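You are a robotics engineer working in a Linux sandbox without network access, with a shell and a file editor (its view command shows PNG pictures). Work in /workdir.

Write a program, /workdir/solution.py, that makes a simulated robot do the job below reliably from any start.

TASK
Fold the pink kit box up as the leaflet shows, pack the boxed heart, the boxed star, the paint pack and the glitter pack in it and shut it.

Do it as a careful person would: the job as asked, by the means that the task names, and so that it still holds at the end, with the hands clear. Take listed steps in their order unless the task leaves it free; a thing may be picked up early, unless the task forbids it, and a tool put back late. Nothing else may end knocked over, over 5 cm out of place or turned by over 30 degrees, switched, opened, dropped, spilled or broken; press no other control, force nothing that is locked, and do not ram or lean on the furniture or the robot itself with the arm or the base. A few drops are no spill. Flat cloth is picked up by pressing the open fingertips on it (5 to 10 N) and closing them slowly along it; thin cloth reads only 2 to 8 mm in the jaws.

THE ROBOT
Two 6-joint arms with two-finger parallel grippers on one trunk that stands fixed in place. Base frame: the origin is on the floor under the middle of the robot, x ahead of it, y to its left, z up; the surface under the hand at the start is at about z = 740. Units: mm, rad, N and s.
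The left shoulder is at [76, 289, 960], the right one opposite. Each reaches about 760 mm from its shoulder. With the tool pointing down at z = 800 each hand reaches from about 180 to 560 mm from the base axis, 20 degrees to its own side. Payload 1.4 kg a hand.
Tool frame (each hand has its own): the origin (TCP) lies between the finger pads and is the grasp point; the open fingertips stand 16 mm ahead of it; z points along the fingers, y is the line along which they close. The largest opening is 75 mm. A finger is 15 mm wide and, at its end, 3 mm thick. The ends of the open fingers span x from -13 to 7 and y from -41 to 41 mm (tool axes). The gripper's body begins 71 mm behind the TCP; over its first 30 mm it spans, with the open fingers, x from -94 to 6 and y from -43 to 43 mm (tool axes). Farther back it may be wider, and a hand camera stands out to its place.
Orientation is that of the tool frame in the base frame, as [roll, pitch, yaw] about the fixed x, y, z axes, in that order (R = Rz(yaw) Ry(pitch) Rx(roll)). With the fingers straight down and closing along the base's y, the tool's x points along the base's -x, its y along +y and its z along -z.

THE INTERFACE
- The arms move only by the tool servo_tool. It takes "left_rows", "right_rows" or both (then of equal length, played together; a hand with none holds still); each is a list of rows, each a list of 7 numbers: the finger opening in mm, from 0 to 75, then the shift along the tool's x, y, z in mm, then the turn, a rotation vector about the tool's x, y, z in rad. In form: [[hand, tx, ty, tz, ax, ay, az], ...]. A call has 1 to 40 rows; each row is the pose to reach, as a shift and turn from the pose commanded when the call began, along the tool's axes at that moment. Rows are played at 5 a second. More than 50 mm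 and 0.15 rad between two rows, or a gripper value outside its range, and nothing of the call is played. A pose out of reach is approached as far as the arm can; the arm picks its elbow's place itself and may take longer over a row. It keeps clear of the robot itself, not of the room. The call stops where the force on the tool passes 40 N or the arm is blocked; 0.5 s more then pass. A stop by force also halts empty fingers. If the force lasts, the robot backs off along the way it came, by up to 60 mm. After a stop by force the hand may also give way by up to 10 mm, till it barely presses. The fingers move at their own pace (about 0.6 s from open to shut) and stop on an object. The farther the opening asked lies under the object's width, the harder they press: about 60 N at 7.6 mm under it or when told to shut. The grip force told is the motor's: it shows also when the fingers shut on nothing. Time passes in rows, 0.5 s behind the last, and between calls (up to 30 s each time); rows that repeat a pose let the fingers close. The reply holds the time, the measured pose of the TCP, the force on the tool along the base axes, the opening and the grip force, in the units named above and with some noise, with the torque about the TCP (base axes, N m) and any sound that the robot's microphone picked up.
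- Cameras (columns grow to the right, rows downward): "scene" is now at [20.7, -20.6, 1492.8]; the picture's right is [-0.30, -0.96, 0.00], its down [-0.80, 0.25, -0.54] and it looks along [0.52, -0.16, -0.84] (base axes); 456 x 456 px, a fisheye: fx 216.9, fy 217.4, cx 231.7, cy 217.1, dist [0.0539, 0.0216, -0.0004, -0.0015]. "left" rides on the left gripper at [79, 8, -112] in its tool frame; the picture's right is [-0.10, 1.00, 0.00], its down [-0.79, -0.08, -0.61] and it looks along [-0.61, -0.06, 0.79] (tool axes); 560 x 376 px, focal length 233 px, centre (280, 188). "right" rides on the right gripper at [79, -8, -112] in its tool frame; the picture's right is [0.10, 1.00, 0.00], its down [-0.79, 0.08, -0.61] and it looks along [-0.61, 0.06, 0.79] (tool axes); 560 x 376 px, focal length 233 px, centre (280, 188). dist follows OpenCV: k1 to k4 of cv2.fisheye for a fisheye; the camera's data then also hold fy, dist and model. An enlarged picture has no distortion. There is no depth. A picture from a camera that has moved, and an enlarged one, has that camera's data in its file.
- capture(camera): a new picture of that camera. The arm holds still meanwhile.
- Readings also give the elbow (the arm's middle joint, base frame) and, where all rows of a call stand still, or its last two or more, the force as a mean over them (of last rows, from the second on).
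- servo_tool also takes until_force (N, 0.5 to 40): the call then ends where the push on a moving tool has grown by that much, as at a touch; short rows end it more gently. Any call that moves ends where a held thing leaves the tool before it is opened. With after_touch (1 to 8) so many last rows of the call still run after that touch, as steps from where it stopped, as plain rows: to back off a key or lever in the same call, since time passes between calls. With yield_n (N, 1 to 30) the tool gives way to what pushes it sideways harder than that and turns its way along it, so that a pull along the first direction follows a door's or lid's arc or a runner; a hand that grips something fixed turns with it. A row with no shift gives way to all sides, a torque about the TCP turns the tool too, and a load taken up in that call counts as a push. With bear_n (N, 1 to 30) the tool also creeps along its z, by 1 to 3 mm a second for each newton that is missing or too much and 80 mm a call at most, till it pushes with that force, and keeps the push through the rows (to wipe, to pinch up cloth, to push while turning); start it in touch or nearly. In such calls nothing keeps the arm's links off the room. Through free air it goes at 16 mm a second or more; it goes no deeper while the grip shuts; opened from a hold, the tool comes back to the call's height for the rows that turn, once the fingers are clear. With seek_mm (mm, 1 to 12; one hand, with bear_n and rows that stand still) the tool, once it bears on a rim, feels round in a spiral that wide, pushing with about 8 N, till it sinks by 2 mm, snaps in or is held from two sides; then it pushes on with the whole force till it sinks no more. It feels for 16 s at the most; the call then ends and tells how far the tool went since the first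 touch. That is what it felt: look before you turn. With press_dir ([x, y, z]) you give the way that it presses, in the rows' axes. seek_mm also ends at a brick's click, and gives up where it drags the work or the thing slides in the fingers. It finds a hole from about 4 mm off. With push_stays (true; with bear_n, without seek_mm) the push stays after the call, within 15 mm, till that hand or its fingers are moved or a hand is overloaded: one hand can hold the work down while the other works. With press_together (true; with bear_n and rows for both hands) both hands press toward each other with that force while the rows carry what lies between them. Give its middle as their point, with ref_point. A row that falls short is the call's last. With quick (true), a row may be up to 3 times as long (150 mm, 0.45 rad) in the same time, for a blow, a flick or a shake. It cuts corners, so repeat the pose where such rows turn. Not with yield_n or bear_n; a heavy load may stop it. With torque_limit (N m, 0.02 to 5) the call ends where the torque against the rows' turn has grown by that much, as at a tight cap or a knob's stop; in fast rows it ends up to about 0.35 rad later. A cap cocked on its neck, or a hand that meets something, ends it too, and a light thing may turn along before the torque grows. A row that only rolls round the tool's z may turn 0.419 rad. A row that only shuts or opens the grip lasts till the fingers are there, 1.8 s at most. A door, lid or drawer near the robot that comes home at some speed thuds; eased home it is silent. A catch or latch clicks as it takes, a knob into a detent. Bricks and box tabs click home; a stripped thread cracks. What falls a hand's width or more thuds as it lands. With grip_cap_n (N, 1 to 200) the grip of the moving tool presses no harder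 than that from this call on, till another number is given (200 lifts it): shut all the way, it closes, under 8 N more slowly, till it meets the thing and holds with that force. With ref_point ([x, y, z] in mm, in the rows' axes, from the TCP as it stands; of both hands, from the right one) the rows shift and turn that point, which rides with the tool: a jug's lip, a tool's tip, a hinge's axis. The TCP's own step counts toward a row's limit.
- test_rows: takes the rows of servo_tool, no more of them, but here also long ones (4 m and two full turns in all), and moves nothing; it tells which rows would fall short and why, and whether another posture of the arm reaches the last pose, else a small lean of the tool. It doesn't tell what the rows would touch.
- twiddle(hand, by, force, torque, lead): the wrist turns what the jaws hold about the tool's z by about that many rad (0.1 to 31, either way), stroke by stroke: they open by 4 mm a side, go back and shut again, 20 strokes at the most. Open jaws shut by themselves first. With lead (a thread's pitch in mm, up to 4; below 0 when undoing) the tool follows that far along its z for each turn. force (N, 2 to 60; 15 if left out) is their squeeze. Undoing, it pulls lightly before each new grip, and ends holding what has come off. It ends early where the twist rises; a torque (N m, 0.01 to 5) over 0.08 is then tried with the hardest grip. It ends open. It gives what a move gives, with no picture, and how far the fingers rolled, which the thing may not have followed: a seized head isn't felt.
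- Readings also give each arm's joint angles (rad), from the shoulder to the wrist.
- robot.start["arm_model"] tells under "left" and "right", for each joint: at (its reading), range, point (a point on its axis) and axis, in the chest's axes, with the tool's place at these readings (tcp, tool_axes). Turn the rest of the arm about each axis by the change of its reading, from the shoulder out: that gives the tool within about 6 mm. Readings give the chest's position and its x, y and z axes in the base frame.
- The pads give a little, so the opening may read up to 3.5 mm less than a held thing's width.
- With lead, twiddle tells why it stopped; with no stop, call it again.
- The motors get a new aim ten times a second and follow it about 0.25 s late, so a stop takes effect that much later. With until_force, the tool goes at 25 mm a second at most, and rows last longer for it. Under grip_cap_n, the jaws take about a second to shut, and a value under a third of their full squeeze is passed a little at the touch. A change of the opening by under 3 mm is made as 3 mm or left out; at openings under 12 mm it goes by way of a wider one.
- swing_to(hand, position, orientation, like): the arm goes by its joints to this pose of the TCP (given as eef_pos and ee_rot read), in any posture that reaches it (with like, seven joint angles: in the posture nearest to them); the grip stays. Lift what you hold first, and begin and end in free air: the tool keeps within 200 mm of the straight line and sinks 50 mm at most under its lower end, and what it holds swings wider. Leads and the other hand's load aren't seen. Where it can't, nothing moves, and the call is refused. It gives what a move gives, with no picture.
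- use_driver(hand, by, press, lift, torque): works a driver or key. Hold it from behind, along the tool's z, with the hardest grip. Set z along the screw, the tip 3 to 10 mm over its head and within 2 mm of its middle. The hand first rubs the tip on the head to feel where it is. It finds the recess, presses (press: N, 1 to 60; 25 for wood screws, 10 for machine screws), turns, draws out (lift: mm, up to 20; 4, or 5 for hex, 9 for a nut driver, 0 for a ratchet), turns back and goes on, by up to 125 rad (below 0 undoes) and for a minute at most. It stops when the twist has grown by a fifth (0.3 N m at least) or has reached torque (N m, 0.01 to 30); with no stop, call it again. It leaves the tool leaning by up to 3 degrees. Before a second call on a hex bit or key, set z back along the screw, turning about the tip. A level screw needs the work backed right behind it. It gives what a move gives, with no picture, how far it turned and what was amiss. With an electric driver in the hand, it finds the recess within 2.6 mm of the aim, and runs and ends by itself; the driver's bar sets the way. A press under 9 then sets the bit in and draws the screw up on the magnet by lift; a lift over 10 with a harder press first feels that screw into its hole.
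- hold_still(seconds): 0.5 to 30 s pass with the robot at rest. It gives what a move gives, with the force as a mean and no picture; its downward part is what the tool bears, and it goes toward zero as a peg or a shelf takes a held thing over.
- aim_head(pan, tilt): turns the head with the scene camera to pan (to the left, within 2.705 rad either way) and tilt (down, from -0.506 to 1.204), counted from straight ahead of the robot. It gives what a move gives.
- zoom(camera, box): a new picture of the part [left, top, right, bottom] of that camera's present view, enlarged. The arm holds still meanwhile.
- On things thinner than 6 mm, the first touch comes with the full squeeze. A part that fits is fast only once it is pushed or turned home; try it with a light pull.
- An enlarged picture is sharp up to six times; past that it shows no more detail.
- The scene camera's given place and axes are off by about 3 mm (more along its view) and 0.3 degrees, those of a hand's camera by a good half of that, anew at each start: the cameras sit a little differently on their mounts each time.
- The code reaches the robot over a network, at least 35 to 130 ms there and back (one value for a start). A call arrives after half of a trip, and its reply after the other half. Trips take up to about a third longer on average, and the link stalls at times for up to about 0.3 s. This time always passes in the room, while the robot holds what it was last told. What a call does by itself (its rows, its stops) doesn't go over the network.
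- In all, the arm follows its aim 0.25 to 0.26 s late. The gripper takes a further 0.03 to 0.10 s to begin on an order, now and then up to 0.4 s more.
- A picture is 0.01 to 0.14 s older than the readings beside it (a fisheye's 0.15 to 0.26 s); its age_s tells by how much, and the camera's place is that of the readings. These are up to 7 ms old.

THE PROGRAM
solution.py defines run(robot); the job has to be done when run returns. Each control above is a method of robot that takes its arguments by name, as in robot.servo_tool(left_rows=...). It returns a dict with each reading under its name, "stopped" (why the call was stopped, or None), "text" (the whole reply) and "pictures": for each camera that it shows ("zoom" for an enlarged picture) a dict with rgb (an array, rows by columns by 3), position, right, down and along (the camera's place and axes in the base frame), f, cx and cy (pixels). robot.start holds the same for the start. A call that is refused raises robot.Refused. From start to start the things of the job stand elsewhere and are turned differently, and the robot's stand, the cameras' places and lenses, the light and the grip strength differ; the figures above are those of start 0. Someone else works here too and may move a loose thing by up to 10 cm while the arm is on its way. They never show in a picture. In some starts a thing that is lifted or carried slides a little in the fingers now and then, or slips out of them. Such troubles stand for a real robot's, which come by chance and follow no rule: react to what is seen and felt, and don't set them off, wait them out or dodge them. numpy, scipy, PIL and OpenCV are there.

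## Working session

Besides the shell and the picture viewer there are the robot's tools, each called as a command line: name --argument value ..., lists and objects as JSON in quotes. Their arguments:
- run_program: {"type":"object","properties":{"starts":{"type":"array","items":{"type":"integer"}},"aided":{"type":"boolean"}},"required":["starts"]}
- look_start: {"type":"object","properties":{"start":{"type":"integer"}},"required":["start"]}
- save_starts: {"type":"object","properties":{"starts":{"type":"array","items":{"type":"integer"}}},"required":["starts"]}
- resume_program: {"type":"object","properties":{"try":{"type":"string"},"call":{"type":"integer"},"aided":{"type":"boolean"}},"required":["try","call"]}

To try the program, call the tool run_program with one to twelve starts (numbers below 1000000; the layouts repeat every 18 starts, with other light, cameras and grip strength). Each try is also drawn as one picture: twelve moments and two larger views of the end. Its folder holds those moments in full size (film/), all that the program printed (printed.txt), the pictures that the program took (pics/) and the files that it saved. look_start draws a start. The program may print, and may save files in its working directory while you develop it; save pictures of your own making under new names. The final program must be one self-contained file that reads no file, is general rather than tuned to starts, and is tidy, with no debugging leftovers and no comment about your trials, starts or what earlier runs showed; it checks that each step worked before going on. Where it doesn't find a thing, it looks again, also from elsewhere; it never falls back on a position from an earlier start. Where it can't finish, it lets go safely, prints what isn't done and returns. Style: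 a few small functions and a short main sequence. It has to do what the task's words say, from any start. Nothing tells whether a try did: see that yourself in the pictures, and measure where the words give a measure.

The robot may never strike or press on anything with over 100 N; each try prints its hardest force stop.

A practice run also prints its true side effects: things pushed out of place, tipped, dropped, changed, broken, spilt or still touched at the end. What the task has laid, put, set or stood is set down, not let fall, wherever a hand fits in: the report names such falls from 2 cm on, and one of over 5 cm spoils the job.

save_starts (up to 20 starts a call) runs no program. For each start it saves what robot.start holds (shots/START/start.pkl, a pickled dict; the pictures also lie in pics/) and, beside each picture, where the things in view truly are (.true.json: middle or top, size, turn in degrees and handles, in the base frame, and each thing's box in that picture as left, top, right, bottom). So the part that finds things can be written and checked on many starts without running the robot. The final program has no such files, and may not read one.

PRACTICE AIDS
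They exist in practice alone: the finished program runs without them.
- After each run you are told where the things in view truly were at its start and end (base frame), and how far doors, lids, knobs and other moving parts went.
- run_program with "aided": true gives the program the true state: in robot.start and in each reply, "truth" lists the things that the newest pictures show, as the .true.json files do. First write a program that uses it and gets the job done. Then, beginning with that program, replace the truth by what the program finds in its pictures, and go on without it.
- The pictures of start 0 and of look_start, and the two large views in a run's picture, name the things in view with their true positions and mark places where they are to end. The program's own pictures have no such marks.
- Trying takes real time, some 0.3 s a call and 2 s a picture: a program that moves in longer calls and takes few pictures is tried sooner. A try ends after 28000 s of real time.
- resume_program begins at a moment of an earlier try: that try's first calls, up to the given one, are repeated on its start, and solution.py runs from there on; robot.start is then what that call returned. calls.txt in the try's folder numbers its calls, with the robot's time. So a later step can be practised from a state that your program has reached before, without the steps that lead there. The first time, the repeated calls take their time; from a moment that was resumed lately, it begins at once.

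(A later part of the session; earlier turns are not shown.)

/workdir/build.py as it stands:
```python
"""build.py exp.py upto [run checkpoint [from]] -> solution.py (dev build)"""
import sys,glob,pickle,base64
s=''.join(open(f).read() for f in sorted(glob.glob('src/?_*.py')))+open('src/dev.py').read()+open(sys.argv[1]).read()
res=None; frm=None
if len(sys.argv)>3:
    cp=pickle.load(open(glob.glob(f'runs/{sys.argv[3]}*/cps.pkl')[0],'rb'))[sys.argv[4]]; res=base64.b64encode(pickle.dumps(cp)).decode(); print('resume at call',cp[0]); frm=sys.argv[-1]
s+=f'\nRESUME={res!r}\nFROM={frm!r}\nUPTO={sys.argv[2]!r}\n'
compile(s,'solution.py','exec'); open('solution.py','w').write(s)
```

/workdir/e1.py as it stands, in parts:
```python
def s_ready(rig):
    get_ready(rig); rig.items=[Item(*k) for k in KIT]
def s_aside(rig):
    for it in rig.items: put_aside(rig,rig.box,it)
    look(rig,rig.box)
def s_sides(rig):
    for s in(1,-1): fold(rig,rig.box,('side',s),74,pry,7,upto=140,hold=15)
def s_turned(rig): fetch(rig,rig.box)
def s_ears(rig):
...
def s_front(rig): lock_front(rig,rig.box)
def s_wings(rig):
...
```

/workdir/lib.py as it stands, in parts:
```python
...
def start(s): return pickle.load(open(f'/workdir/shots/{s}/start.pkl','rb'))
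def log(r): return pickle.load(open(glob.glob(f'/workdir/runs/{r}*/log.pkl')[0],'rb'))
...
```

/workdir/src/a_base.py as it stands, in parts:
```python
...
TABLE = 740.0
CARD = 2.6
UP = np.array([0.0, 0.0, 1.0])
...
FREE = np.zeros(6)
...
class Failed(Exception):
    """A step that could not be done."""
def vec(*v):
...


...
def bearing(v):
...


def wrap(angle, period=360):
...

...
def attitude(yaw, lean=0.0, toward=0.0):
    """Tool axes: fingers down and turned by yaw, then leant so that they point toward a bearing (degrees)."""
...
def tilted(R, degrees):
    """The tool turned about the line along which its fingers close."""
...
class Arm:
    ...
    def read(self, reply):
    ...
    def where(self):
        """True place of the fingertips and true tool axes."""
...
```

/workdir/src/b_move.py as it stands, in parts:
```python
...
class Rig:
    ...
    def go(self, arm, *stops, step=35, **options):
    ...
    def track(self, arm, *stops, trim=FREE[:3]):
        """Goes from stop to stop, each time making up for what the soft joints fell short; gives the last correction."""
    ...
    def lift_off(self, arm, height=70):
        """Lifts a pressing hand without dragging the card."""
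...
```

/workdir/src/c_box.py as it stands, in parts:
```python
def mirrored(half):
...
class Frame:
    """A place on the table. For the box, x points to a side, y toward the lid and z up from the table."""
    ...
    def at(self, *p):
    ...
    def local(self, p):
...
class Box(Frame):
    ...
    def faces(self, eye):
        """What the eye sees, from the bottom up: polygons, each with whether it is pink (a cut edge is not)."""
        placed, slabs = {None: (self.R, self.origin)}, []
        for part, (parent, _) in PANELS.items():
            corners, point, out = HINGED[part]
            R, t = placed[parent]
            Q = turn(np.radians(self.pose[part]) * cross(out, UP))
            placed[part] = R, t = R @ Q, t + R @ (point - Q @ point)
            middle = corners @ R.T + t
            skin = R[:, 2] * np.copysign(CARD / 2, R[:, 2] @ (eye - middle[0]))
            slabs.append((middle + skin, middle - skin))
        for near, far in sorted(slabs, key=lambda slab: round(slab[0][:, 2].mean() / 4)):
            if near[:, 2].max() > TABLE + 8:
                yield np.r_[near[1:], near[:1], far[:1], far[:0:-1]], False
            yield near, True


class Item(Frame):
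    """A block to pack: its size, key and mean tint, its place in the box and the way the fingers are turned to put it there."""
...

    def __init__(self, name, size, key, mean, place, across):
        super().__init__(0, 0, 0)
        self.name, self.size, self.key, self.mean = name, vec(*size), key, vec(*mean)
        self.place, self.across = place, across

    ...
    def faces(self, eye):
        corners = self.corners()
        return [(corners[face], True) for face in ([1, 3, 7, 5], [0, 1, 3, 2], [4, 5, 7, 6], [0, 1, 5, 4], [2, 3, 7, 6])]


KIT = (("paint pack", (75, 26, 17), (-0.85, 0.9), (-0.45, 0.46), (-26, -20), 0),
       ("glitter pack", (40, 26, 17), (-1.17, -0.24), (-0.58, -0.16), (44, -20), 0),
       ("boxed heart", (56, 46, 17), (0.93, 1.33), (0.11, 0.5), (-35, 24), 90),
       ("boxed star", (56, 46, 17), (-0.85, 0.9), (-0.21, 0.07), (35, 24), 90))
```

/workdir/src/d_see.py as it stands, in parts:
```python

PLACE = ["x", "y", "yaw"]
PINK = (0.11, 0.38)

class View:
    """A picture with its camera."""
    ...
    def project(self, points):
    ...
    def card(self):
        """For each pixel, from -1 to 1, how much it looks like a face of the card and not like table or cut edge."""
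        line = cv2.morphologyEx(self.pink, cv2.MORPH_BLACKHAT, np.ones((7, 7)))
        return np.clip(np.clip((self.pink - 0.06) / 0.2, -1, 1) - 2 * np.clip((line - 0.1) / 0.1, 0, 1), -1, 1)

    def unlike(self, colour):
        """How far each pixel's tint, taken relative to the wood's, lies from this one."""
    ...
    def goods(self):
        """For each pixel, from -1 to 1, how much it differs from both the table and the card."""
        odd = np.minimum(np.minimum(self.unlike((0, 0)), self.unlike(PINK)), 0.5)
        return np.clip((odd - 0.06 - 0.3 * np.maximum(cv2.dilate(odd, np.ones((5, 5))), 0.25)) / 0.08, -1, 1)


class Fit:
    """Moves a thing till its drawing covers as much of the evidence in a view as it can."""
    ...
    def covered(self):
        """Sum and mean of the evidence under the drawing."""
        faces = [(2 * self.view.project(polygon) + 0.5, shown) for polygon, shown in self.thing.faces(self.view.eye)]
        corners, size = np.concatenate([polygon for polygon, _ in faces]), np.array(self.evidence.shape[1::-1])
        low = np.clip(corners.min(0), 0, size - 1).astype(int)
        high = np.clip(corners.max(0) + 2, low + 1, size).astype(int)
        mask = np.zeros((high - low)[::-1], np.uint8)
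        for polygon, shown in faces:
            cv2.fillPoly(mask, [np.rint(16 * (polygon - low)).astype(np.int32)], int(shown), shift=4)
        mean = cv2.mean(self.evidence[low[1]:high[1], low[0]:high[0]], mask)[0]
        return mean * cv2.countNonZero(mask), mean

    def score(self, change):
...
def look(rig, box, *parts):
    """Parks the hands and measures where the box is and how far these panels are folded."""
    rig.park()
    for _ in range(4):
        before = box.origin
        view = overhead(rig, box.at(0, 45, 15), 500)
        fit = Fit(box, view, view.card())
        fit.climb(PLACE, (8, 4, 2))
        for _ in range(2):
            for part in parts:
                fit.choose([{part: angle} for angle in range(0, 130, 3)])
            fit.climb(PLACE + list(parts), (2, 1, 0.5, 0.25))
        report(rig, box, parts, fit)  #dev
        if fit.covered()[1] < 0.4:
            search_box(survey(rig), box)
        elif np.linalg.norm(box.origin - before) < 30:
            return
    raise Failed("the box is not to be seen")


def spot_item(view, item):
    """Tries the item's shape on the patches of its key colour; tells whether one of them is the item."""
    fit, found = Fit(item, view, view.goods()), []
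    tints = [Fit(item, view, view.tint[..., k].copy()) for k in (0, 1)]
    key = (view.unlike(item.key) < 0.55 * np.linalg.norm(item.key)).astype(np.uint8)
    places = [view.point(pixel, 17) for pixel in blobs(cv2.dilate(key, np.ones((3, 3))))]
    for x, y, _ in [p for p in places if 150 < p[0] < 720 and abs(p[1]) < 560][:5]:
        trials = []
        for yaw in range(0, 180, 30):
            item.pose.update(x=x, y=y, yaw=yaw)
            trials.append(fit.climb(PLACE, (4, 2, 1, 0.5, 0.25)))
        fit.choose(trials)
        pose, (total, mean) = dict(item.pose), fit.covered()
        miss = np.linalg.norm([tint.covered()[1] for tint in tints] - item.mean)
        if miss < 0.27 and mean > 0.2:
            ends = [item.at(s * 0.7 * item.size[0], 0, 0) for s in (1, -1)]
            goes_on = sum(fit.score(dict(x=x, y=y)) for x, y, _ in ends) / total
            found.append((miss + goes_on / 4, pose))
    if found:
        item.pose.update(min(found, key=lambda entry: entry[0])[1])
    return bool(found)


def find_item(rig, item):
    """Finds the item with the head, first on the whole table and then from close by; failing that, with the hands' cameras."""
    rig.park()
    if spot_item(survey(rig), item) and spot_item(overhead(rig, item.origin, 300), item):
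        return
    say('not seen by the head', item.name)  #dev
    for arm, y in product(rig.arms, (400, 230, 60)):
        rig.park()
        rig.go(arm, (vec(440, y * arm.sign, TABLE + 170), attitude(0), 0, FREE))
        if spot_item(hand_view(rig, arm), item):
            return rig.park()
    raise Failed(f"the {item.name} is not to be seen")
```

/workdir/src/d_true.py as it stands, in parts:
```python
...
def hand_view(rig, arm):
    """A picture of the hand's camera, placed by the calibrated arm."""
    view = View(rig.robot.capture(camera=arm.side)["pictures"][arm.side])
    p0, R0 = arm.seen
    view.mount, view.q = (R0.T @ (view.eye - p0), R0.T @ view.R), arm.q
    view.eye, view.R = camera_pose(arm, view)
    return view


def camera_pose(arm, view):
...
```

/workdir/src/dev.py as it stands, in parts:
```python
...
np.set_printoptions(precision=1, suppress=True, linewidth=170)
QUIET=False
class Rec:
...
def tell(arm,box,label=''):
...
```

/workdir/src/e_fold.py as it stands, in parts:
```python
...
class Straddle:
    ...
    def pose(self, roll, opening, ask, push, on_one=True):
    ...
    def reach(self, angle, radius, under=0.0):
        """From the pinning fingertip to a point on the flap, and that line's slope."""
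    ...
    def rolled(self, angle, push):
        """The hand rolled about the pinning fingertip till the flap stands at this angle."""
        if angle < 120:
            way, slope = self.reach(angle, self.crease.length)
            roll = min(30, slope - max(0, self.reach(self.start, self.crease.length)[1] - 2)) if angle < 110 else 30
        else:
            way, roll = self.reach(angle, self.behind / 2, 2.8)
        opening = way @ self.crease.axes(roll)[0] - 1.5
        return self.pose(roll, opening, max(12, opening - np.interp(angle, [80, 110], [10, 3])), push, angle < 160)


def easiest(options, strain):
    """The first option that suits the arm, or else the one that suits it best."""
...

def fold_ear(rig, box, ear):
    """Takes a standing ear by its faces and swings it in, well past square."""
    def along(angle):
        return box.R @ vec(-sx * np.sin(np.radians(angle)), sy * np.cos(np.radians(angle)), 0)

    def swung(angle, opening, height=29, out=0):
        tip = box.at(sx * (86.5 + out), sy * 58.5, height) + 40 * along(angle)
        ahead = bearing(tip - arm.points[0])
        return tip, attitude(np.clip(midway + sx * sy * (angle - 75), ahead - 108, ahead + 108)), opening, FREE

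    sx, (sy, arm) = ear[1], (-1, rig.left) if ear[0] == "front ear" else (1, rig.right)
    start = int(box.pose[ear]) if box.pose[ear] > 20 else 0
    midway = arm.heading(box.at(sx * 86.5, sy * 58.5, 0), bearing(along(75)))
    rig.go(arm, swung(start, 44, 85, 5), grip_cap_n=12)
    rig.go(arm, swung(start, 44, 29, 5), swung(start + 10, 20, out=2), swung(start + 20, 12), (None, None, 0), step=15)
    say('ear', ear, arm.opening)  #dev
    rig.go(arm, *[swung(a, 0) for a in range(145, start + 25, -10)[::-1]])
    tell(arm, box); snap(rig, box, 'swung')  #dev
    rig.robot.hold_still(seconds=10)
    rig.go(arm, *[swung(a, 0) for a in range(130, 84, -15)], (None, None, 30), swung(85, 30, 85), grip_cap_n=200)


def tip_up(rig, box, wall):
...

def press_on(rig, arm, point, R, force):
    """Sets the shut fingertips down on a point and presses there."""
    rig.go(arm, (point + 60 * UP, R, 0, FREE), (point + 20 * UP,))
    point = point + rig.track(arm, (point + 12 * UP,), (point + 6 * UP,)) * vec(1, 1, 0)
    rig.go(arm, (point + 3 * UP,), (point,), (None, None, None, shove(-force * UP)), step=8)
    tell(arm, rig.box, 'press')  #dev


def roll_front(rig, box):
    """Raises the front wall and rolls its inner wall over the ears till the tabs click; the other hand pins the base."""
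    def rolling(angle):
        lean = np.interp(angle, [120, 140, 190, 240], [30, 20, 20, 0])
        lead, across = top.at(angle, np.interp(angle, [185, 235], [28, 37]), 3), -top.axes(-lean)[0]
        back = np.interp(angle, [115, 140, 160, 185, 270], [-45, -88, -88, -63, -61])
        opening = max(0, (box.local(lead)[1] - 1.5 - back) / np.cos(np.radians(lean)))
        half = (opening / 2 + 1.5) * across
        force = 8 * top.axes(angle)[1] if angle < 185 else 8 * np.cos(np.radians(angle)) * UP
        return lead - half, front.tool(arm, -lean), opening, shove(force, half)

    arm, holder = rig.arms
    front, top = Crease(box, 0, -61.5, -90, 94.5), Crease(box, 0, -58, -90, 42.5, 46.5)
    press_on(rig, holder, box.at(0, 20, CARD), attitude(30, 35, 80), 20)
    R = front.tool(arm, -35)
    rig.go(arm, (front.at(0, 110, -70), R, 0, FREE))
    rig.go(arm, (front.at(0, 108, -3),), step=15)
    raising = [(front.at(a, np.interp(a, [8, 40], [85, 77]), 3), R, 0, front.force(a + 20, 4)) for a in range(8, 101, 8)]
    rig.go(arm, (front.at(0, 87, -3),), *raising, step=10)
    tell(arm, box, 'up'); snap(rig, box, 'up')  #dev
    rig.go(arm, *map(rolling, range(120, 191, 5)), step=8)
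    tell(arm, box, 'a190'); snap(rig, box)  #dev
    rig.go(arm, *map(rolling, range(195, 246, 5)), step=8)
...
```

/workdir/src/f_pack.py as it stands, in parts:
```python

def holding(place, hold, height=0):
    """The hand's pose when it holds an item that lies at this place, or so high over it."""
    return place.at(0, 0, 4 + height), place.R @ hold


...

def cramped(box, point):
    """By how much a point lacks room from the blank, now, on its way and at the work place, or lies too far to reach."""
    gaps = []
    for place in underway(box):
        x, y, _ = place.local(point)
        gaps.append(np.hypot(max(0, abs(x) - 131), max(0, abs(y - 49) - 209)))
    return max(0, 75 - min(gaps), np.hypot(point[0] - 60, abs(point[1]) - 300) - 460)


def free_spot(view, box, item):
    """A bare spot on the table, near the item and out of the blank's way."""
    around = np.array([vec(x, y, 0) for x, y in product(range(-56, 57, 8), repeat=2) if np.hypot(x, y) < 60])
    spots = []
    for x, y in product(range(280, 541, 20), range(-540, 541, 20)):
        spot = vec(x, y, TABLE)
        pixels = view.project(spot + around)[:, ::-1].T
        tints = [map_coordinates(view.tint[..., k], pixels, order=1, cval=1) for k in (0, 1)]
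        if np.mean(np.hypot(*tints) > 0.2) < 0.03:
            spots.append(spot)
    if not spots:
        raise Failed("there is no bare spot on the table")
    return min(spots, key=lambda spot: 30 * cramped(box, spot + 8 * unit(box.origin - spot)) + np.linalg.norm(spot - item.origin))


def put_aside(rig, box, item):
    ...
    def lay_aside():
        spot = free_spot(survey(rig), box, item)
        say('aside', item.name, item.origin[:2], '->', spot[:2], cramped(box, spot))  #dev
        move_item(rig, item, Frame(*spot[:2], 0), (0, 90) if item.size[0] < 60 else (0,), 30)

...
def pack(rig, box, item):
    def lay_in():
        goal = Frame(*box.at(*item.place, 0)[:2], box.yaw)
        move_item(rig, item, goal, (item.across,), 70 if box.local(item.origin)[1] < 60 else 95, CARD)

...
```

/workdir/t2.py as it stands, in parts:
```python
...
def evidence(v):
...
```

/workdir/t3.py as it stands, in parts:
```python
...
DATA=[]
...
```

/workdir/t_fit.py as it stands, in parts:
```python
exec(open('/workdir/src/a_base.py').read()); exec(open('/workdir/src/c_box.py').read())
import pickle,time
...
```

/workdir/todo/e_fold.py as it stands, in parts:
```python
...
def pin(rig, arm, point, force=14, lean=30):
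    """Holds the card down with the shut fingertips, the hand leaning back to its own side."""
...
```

```bash
cd /workdir; python3 - <<'EOF'
import re
def sub(f,a,b,n=1):
    s=open(f).read(); assert a in s,(f,a); open(f,'w').write(s.replace(a,b) if n==0 else s.replace(a,b,n))
f='src/d_see.py'
sub(f,'''        mask = np.zeros((high - low)[::-1], np.uint8)
        for polygon, shown in faces:
            cv2.fillPoly(mask, [np.rint(16 * (polygon - low)).astype(np.int32)], int(shown), shift=4)
        mean = cv2.mean(self.evidence[low[1]:high[1], low[0]:high[0]], mask)[0]
        return mean * cv2.countNonZero(mask), mean
''','''        drawing = np.zeros((high - low)[::-1], np.float32)
        for polygon, weight in faces:
            cv2.fillPoly(drawing, [np.rint(16 * (polygon - low)).astype(np.int32)], weight, shift=4)
        total = cv2.sumElems(drawing * self.evidence[low[1]:high[1], low[0]:high[0]])[0]
        return total, total / max(1, cv2.sumElems(drawing)[0])
''')
sub(f,"+ 0.5, shown) for polygon, shown in","+ 0.5, weight) for polygon, weight in")
sub(f,'''        """For each pixel, from -1 to 1, how much it differs from both the table and the card."""
        odd = np.minimum(np.minimum(self.unlike((0, 0)), self.unlike(PINK)), 0.5)
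        return np.clip((odd - 0.06 - 0.3 * np.maximum(cv2.dilate(odd, np.ones((5, 5))), 0.25)) / 0.08, -1, 1)
''','''        """For each pixel, how much it looks like an item: -1 for table or card, 0.2 for white or grey, 1 for a vivid colour."""
        odd = np.minimum(np.minimum(self.unlike((0, 0)), self.unlike(PINK)), 0.5)
        vivid = np.clip((np.minimum(odd, self.unlike(GREY)) - 0.35) / 0.1, -1, 1)
        return 0.6 * np.clip((odd - 0.06 - 0.3 * np.maximum(cv2.dilate(odd, np.ones((5, 5))), 0.25)) / 0.08, -1, 1) + 0.4 * vivid
''')
sub(f,"PINK = (0.11, 0.38)","PINK, GREY = (0.11, 0.38), (-0.25, 0.45)")
sub(f,'''        return np.clip(np.clip((self.pink - 0.06) / 0.2, -1, 1) - 2 * np.clip((line - 0.1) / 0.1, 0, 1), -1, 1)
''','''        card = np.clip(np.clip((self.pink - 0.06) / 0.2, -1, 1) - 2 * np.clip((line - 0.1) / 0.1, 0, 1), -1, 1)
        card[max(0, int(self.project(vec(HIDDEN, 0, TABLE))[1])):] = 0
        return card
''')
sub(f,'PLACE = ["x", "y", "yaw"]','PLACE = ["x", "y", "yaw"]\nHIDDEN = 195')
sub(f,"if fit.covered()[1] < 0.4:","if fit.covered()[1] < 0.3:")
sub(f,"for yaw in range(0, 180, 30):","for yaw in range(0, 360 if item.label else 180, 30):")
sub(f,"if miss < 0.27 and mean > 0.2:","if miss < 0.3 and mean > 0.1:")
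f='src/c_box.py'
sub(f,"far[:0:-1]], False\n            yield near, True","far[:0:-1]], 0\n            yield near, 1")
sub(f,"polygons, each with whether it is pink (a cut edge is not).","polygons that count 1 for a pink face and 0 for a cut edge.")
sub(f,"key, mean, place, across):","key, mean, place, across, label=()):")
sub(f,"self.place, self.across = place, across","self.place, self.across, self.label = place, across, label")
sub(f,'''        corners = self.corners()
        return [(corners[face], True) for face in ([1, 3, 7, 5], [0, 1, 3, 2], [4, 5, 7, 6], [0, 1, 5, 4], [2, 3, 7, 6])]
''','''        """The block's faces, and with more weight the vivid label of a pale one."""
        corners = self.corners()
        for face in ([1, 3, 7, 5], [0, 1, 3, 2], [4, 5, 7, 6], [0, 1, 5, 4], [2, 3, 7, 6]):
            yield corners[face], 1
        if self.label:
            yield np.array([self.at(x, y, self.size[2]) for x, y in self.label]), 3
''')
sub(f,"(0.11, 0.5), (-35, 24), 90)","(0.25, 0.68), (-35, 24), 90, mirrored([(24.5, -9), (24.5, 19)]))")
sub('src/d_true.py','''    view.eye, view.R = camera_pose(arm, view)
    return view
''','''    view.eye, view.R = camera_pose(arm, view)
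    rig.robot.log[-1][2]['cam'] = (view.eye, view.R)  #dev
    return view
''')
f='src/e_fold.py'
sub(f,"roll = min(30, slope - max(0, self.reach(self.start, self.crease.length)[1] - 2)) if angle < 110 else 30",
      "most = 38 if 0 < self.start < 35 else 30\n            roll = min(most, slope - max(0, self.reach(self.start, self.crease.length)[1] - 2)) if angle < 110 else 30")
# move press_on up and add the pin
s=open(f).read()
blk=s[s.index('def press_on('):s.index('def roll_front(')]
s=s.replace(blk,'').replace('def fold_ear(',blk+'''def pin(rig, arm, point, force):
    """Holds flat card down, the hand leaning back to its own side."""
    press_on(rig, arm, point, attitude(-30 * arm.sign, 33, -80 * arm.sign), force)


def fold_ear(''')
s=s.replace("    press_on(rig, holder, box.at(0, 20, CARD), attitude(30, 35, 80), 20)\n","    pin(rig, holder, box.at(0, 20, CARD), 20)\n")
s=s.replace('''    sx, (sy, arm) = ear[1], (-1, rig.left) if ear[0] == "front ear" else (1, rig.right)
''','''    sx, sy = ear[1], -1 if ear[0] == "front ear" else 1
    arm, holder = rig.arms[::-sy]
    pin(rig, holder, box.at(0, -sy * 135, CARD), 15)
''')
s=s.replace('''swung(85, 30, 85), grip_cap_n=200)
''','''swung(85, 30, 85), grip_cap_n=200)
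    rig.lift_off(holder)
''')
s=s.replace("swings it in, well past square.","swings it in, well past square; the other hand pins the blank.")
open(f,'w').write(s)
EOF
cat > t10.py <<'EOF'
exec(open('t3.py').read().split("if __name__")[0])
say=lambda *a:None
K={k[0]:k for k in KIT}
for s,n,t,*views in sorted(DATA,key=lambda d:d[1]):
    out=[]
    for v in views:
        it=Item(*K[n]); ok=spot_item(v,it); m=[Fit(it,v,v.tint[...,k].copy()).covered()[1] for k in (0,1)]
        out.append('%s%s q%.2f m%.2f'%('' if ok else 'NO',vec(*(it.origin[:2]-t[:2]),wrap(it.yaw-t[2],180)),Fit(it,v,v.goods()).covered()[1],np.linalg.norm(m-it.mean)))
    print(s,n[:7],*out)
for n,k,r in log('044_start15'):
    if n=='capture' and 64<r['n']<90:
        it=Item(*K['glitter pack']); print(spot_item(View(r['pictures']['left']),it),it.origin[:2],round(it.yaw),end=' | ')
EOF
python3 t10.py
```

```text
0 boxed h NO[-4.3  2.5 -5. ] q0.03 m0.23 [-3.7  2.4  0.5] q0.50 m0.04 [-1.5  0.7 -0.5] q0.48 m0.30
15 boxed h NO[ 3.1 -2.2 -2. ] q-0.01 m0.31 [ 2.5 -1.  -0.5] q0.47 m0.01 [0.2 2.3 0. ] q0.41 m0.03
10 boxed h NO[ 0.6 -3.  -2. ] q-0.08 m0.39 [ 0.6 -1.5  0. ] q0.43 m0.14 [-2.7 -0.1  1. ] q0.44 m0.23
13 boxed h NO[-1.5 -1.3  0. ] q0.02 m0.31 [0.1 0.2 0. ] q0.49 m0.05 [-4.5  3.   0. ] q0.47 m0.20
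0 boxed s [-5.5  3.5 -3. ] q0.20 m0.06 [-1.8  3.3  0. ] q0.66 m0.04 [-3.   1.2 -1. ] q0.65 m0.06
15 boxed s [ 2.9 -6.  -5. ] q0.13 m0.08 [ 0.5 -1.9  0. ] q0.63 m0.02 [-0.3  0.9  0. ] q0.65 m0.09
10 boxed s [-0.3 -4.2 -1. ] q0.24 m0.09 [-0.   0.4  0. ] q0.65 m0.03 [-3.9  2.4  0.5] q0.68 m0.11
13 boxed s [-2.3  1.3 -4. ] q0.18 m0.06 [-0.3 -0.9 -0.5] q0.60 m0.03 [-3.6  1.2  0. ] q0.60 m0.10
0 glitter [-1.  -3.9  3. ] q0.85 m0.08 [-1.  -2.4  0.5] q0.92 m0.05 [ 1.4 -1.4  1. ] q0.83 m0.05
15 glitter [0.2 2.3 1.5] q0.77 m0.12 [ 0.1  2.6 -1. ] q0.89 m0.07 [-0.1  1.8 -0.5] q0.89 m0.12
10 glitter [-2.  1.  0.] q0.71 m0.13 [-1.8  1.7  1. ] q0.88 m0.06 [ 1.3 -2.5  0. ] q0.86 m0.09
13 glitter [-0.4 -1.6  1.5] q0.78 m0.10 [-1.1 -1.4  0. ] q0.92 m0.08 [-3.2  0.2  0. ] q0.87 m0.12
0 paint p [ 1.3 -0.7 -1. ] q0.26 m0.09 [ 0.8 -0.2  0. ] q0.67 m0.07 [-1.   1.5  0. ] q0.50 m0.02
15 paint p [ 2.   2.8 -1. ] q0.22 m0.11 [1.7 3.5 0. ] q0.61 m0.05 [ 1.3  4.4 -0.5] q0.64 m0.11
10 paint p [1.3 1.1 0. ] q0.17 m0.13 [0.7 1.4 0. ] q0.59 m0.02 [3.  2.4 0. ] q0.60 m0.02
13 paint p [-0.4 -3.9 -2. ] q0.31 m0.08 [-0.6 -2.  -0.5] q0.66 m0.06 [-0.6 -0.7  0. ] q0.71 m0.12
True [493.6 -38.6] 88 | True [497.1 -39.8] 88 | True [492.4 -36.5] 88 | True [495.7 -41.9] 88 | True [497.6 -40.9] 88 | True [495.  -39.1] 88 | 
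```

```bash
cd /workdir; cat > ed.py <<'EOF'
def sub(f,a,b,n=1):
    f='/workdir/src/'+f if '/' not in f else f
    s=open(f).read(); assert a in s,(f,a); open(f,'w').write(s.replace(a,b) if n==0 else s.replace(a,b,n))
def span(f,a,b,new):
    f='/workdir/src/'+f
    s=open(f).read(); i=s.index(a); j=s.index(b,i) if b else len(s); open(f,'w').write(s[:i]+new+s[j:])
EOF
python3 - <<'EOF'
from ed import *
span('d_see.py',"        pose, (total, mean) = dict","    if found:\n        item.pose",'''        pose, miss = dict(item.pose), np.linalg.norm([tint.covered()[1] for tint in tints] - item.mean)
        if miss < 0.17 + 0.38 * np.linalg.norm(item.mean) and fit.covered()[1] > -0.25:
            for x, y, _ in [item.at(end * item.size[0], 0, 0) for end in (0.7, -0.7)]:
                item.pose.update(x=x, y=y)
                miss += fit.covered()[1] / 4
            found.append((miss, pose))
''')
sub('d_see.py','''tells whether one of them is the item."""''','''a patch that goes on past the item's ends counts less."""''')
# hold point
span('f_pack.py','def holding(','def cramped(','''class Hold:
    """How a hand holds an item: the fingertips' place and the tool's axes in the item's frame, and the width between the pads."""

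    def __init__(self, arm, item, yaw, tilt):
        self.arm, self.width = arm, item.size[0 if yaw % 180 else 1]
        self.point, self.R = vec(0, 0, 4), tilted(attitude(yaw), tilt)

    def over(self, place, height=0):
        return place.at(*self.point) + height * UP, place.R @ self.R

    def strain(self, *places):
        return sum(self.arm.strain([self.over(place)]) for place in places)

    def full(self):
        return abs(self.arm.opening + 1 - self.width) < 5


def take(rig, item, goals, yaws):
    """Looks at the item from above and grips it so that it can be laid at one of the goals; gives the hold and that goal."""
    arms = sorted(rig.arms, key=lambda arm: np.linalg.norm(item.origin - arm.points[0]))
    for _ in range(3):
        options = [(Hold(arm, item, yaw + flip, tilt), goal)
                   for tilt, arm, yaw, flip, goal in product((15, 28, 5), arms, yaws, (0, 180), goals)]
        hold, goal = easiest(options, lambda option: option[0].strain(item, option[1]))
        arm, before = hold.arm, Frame(**item.pose)
        rig.go(arm, (*hold.over(item, 110), min(75, hold.width + 30), FREE), hold.over(item, 55))
        if not spot_item(hand_view(rig, arm), item):
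            raise Failed(f"the {item.name} is gone")
        item.pose["yaw"], arms = before.yaw + wrap(item.yaw - before.yaw, 180), [arm]
        say('take', item.name, arm.side, hold.width, 'tilt %.0f' % np.degrees(np.arccos(-hold.R[2, 2])), item.origin[:2], item.origin[:2] - before.origin[:2], round(item.yaw - before.yaw), 'strain %.0f' % hold.strain(item, goal))  #dev
        if np.linalg.norm(item.origin - before.origin) < 12 and abs(item.yaw - before.yaw) < 12:
            break
    rig.track(arm, hold.over(item, 40), hold.over(item, 20), hold.over(item))
    tell(arm, item)  #dev
    if arm.where()[0][2] > TABLE + 12:
        raise Failed(f"the fingers do not get round the {item.name}")
    rig.go(arm, (None, None, 0), grip_cap_n=25)
    if not hold.full():
        raise Failed(f"the {item.name} is not in the fingers")
    point = item.local(arm.where()[0])
    hold.point = point - hold.R[:, 1] * (hold.R[:, 1] @ point)
    say('  grip', arm.opening, hold.point)  #dev
    return hold, goal


def lay_down(rig, hold, place, heights):
    """Lowers the held item through these heights till it rests, then opens the fingers a little and leaves."""
    arm = hold.arm
    rig.track(arm, *[hold.over(place, height) for height in heights])
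    tell(arm, place, 'laid')  #dev
    if arm.where()[0][2] > hold.over(place, heights[-1] + 8)[0][2]:
        raise Failed("something is in the item's way")
    rig.go(arm, (None, None, hold.width + 7), grip_cap_n=200)
    rig.go(arm, (arm.aim[0] + 30 * UP,), (arm.aim[0] + 90 * UP,), step=12)


def move_item(rig, item, goal, yaws, height, descent):
    """Carries the item at this height and lays it at the goal. If it does not go down there, it is put back."""
    hold, goal = take(rig, item, [Frame(*goal.origin[:2], goal.yaw + flip) for flip in (0, 180)], yaws)
    begin, end = [bearing(-(place.R @ hold.R)[:, 0]) for place in (item, goal)]
    halfway = Frame(*(item.origin + goal.origin)[:2] / 2, item.yaw + (end - begin) / 2)
    way = [hold.over(place, height) for place in (item, halfway, goal)]
    try:
        rig.go(hold.arm, *way, step=25)
        if not hold.full():
            raise Failed(f"the {item.name} slipped from the fingers")
        lay_down(rig, hold, goal, descent)
    except Failed:
        if hold.full():
            rig.go(hold.arm, *way[::-1], step=25)
            lay_down(rig, hold, item, (12, -1))
        raise


''')
sub('f_pack.py',"else (0,), 30)","else (0,), 28, (12, -1))")
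sub('f_pack.py',"70 if box.local(item.origin)[1] < 60 else 95, CARD)","68 if box.local(item.origin)[1] < 60 else 92, (56, 48, 34, 22, 10, 1))")
sub('f_pack.py',"return min(spots, key=lambda spot: 30 * cramped","return min(spots, key=lambda spot: 500 * (spot[1] * item.origin[1] < 0) + 30 * cramped")
EOF
python3 t10.py | grep -E "boxed h|paint" | cut -c1-60; python3 - <<'EOF'
import re
s=open('/workdir/src/dev.py').read()
s=s.replace('QUIET=False','QUIET=False')
EOF
python3 build.py e1.py shut
```

```text
0 boxed h [-4.1  2.1 -1.5] q0.04 m0.22 [-3.7  2.4  0.5] q0.5
15 boxed h [ 3.2 -2.  -2. ] q-0.01 m0.31 [ 2.5 -1.  -0.5] q0
10 boxed h [ 0.2 -3.5  2. ] q-0.08 m0.40 [ 0.6 -1.5  0. ] q0
13 boxed h [-0.1 -1.1 -2. ] q0.02 m0.29 [0.1 0.2 0. ] q0.49 
0 paint p [ 1.3 -0.7 -1. ] q0.26 m0.09 [ 0.8 -0.2  0. ] q0.6
15 paint p [ 2.   2.8 -1. ] q0.22 m0.11 [1.7 3.5 0. ] q0.61 
10 paint p [1.3 1.1 0. ] q0.17 m0.13 [0.7 1.4 0. ] q0.59 m0.
13 paint p [-0.4 -3.9 -2. ] q0.31 m0.08 [-0.6 -2.  -0.5] q0.
```

```bash
cd /workdir; sed -i 's/if miss < 0.17 + 0.38 \*/if miss < 0.17 + 0.45 */' src/d_see.py; python3 build.py e1.py shut; cat > st.py <<'EOF'
"""st.py run [from_cp] -> compact status of each start"""
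import sys,glob,re
for d in sorted(glob.glob(f'runs/{sys.argv[1]}_*'),key=lambda d:int(re.findall(r'start(\d+)',d)[0])):
    try: T=open(d+'/dev.txt').read().split('\n')
    except Exception: print(d,'no log'); continue
    out=[]; on=len(sys.argv)<3
    for l in T:
        b=re.sub(r'^\[\d+\] ','',l)
        if b.startswith('== cp'):
            on=on or b.split()[2]==sys.argv[2]
            if on: out.append('<%s %s>'%(b.split()[2],l.split(']')[0][1:]))
        elif not on: continue
        elif b.startswith('look'):
            x=re.sub(r'look \[[^]]*\] q[0-9.-]+ (err \[[^]]*\])? ?','',b)
            if x: out.append(x.replace(' ',''))
        elif b.startswith('!!') or 'Failed' in b or 'Error' in b or b.startswith('DONE') or b.startswith('t=') or b.startswith('not seen'): out.append('{'+b[:110]+'}')
        elif b.startswith('carry'): out.append('carry')
        elif b.startswith('packed?'): out.append(b[8:].replace('  ',' '))
    print(d[5:],' '.join(out),'\n')
EOF
```

```text
(no output)
```

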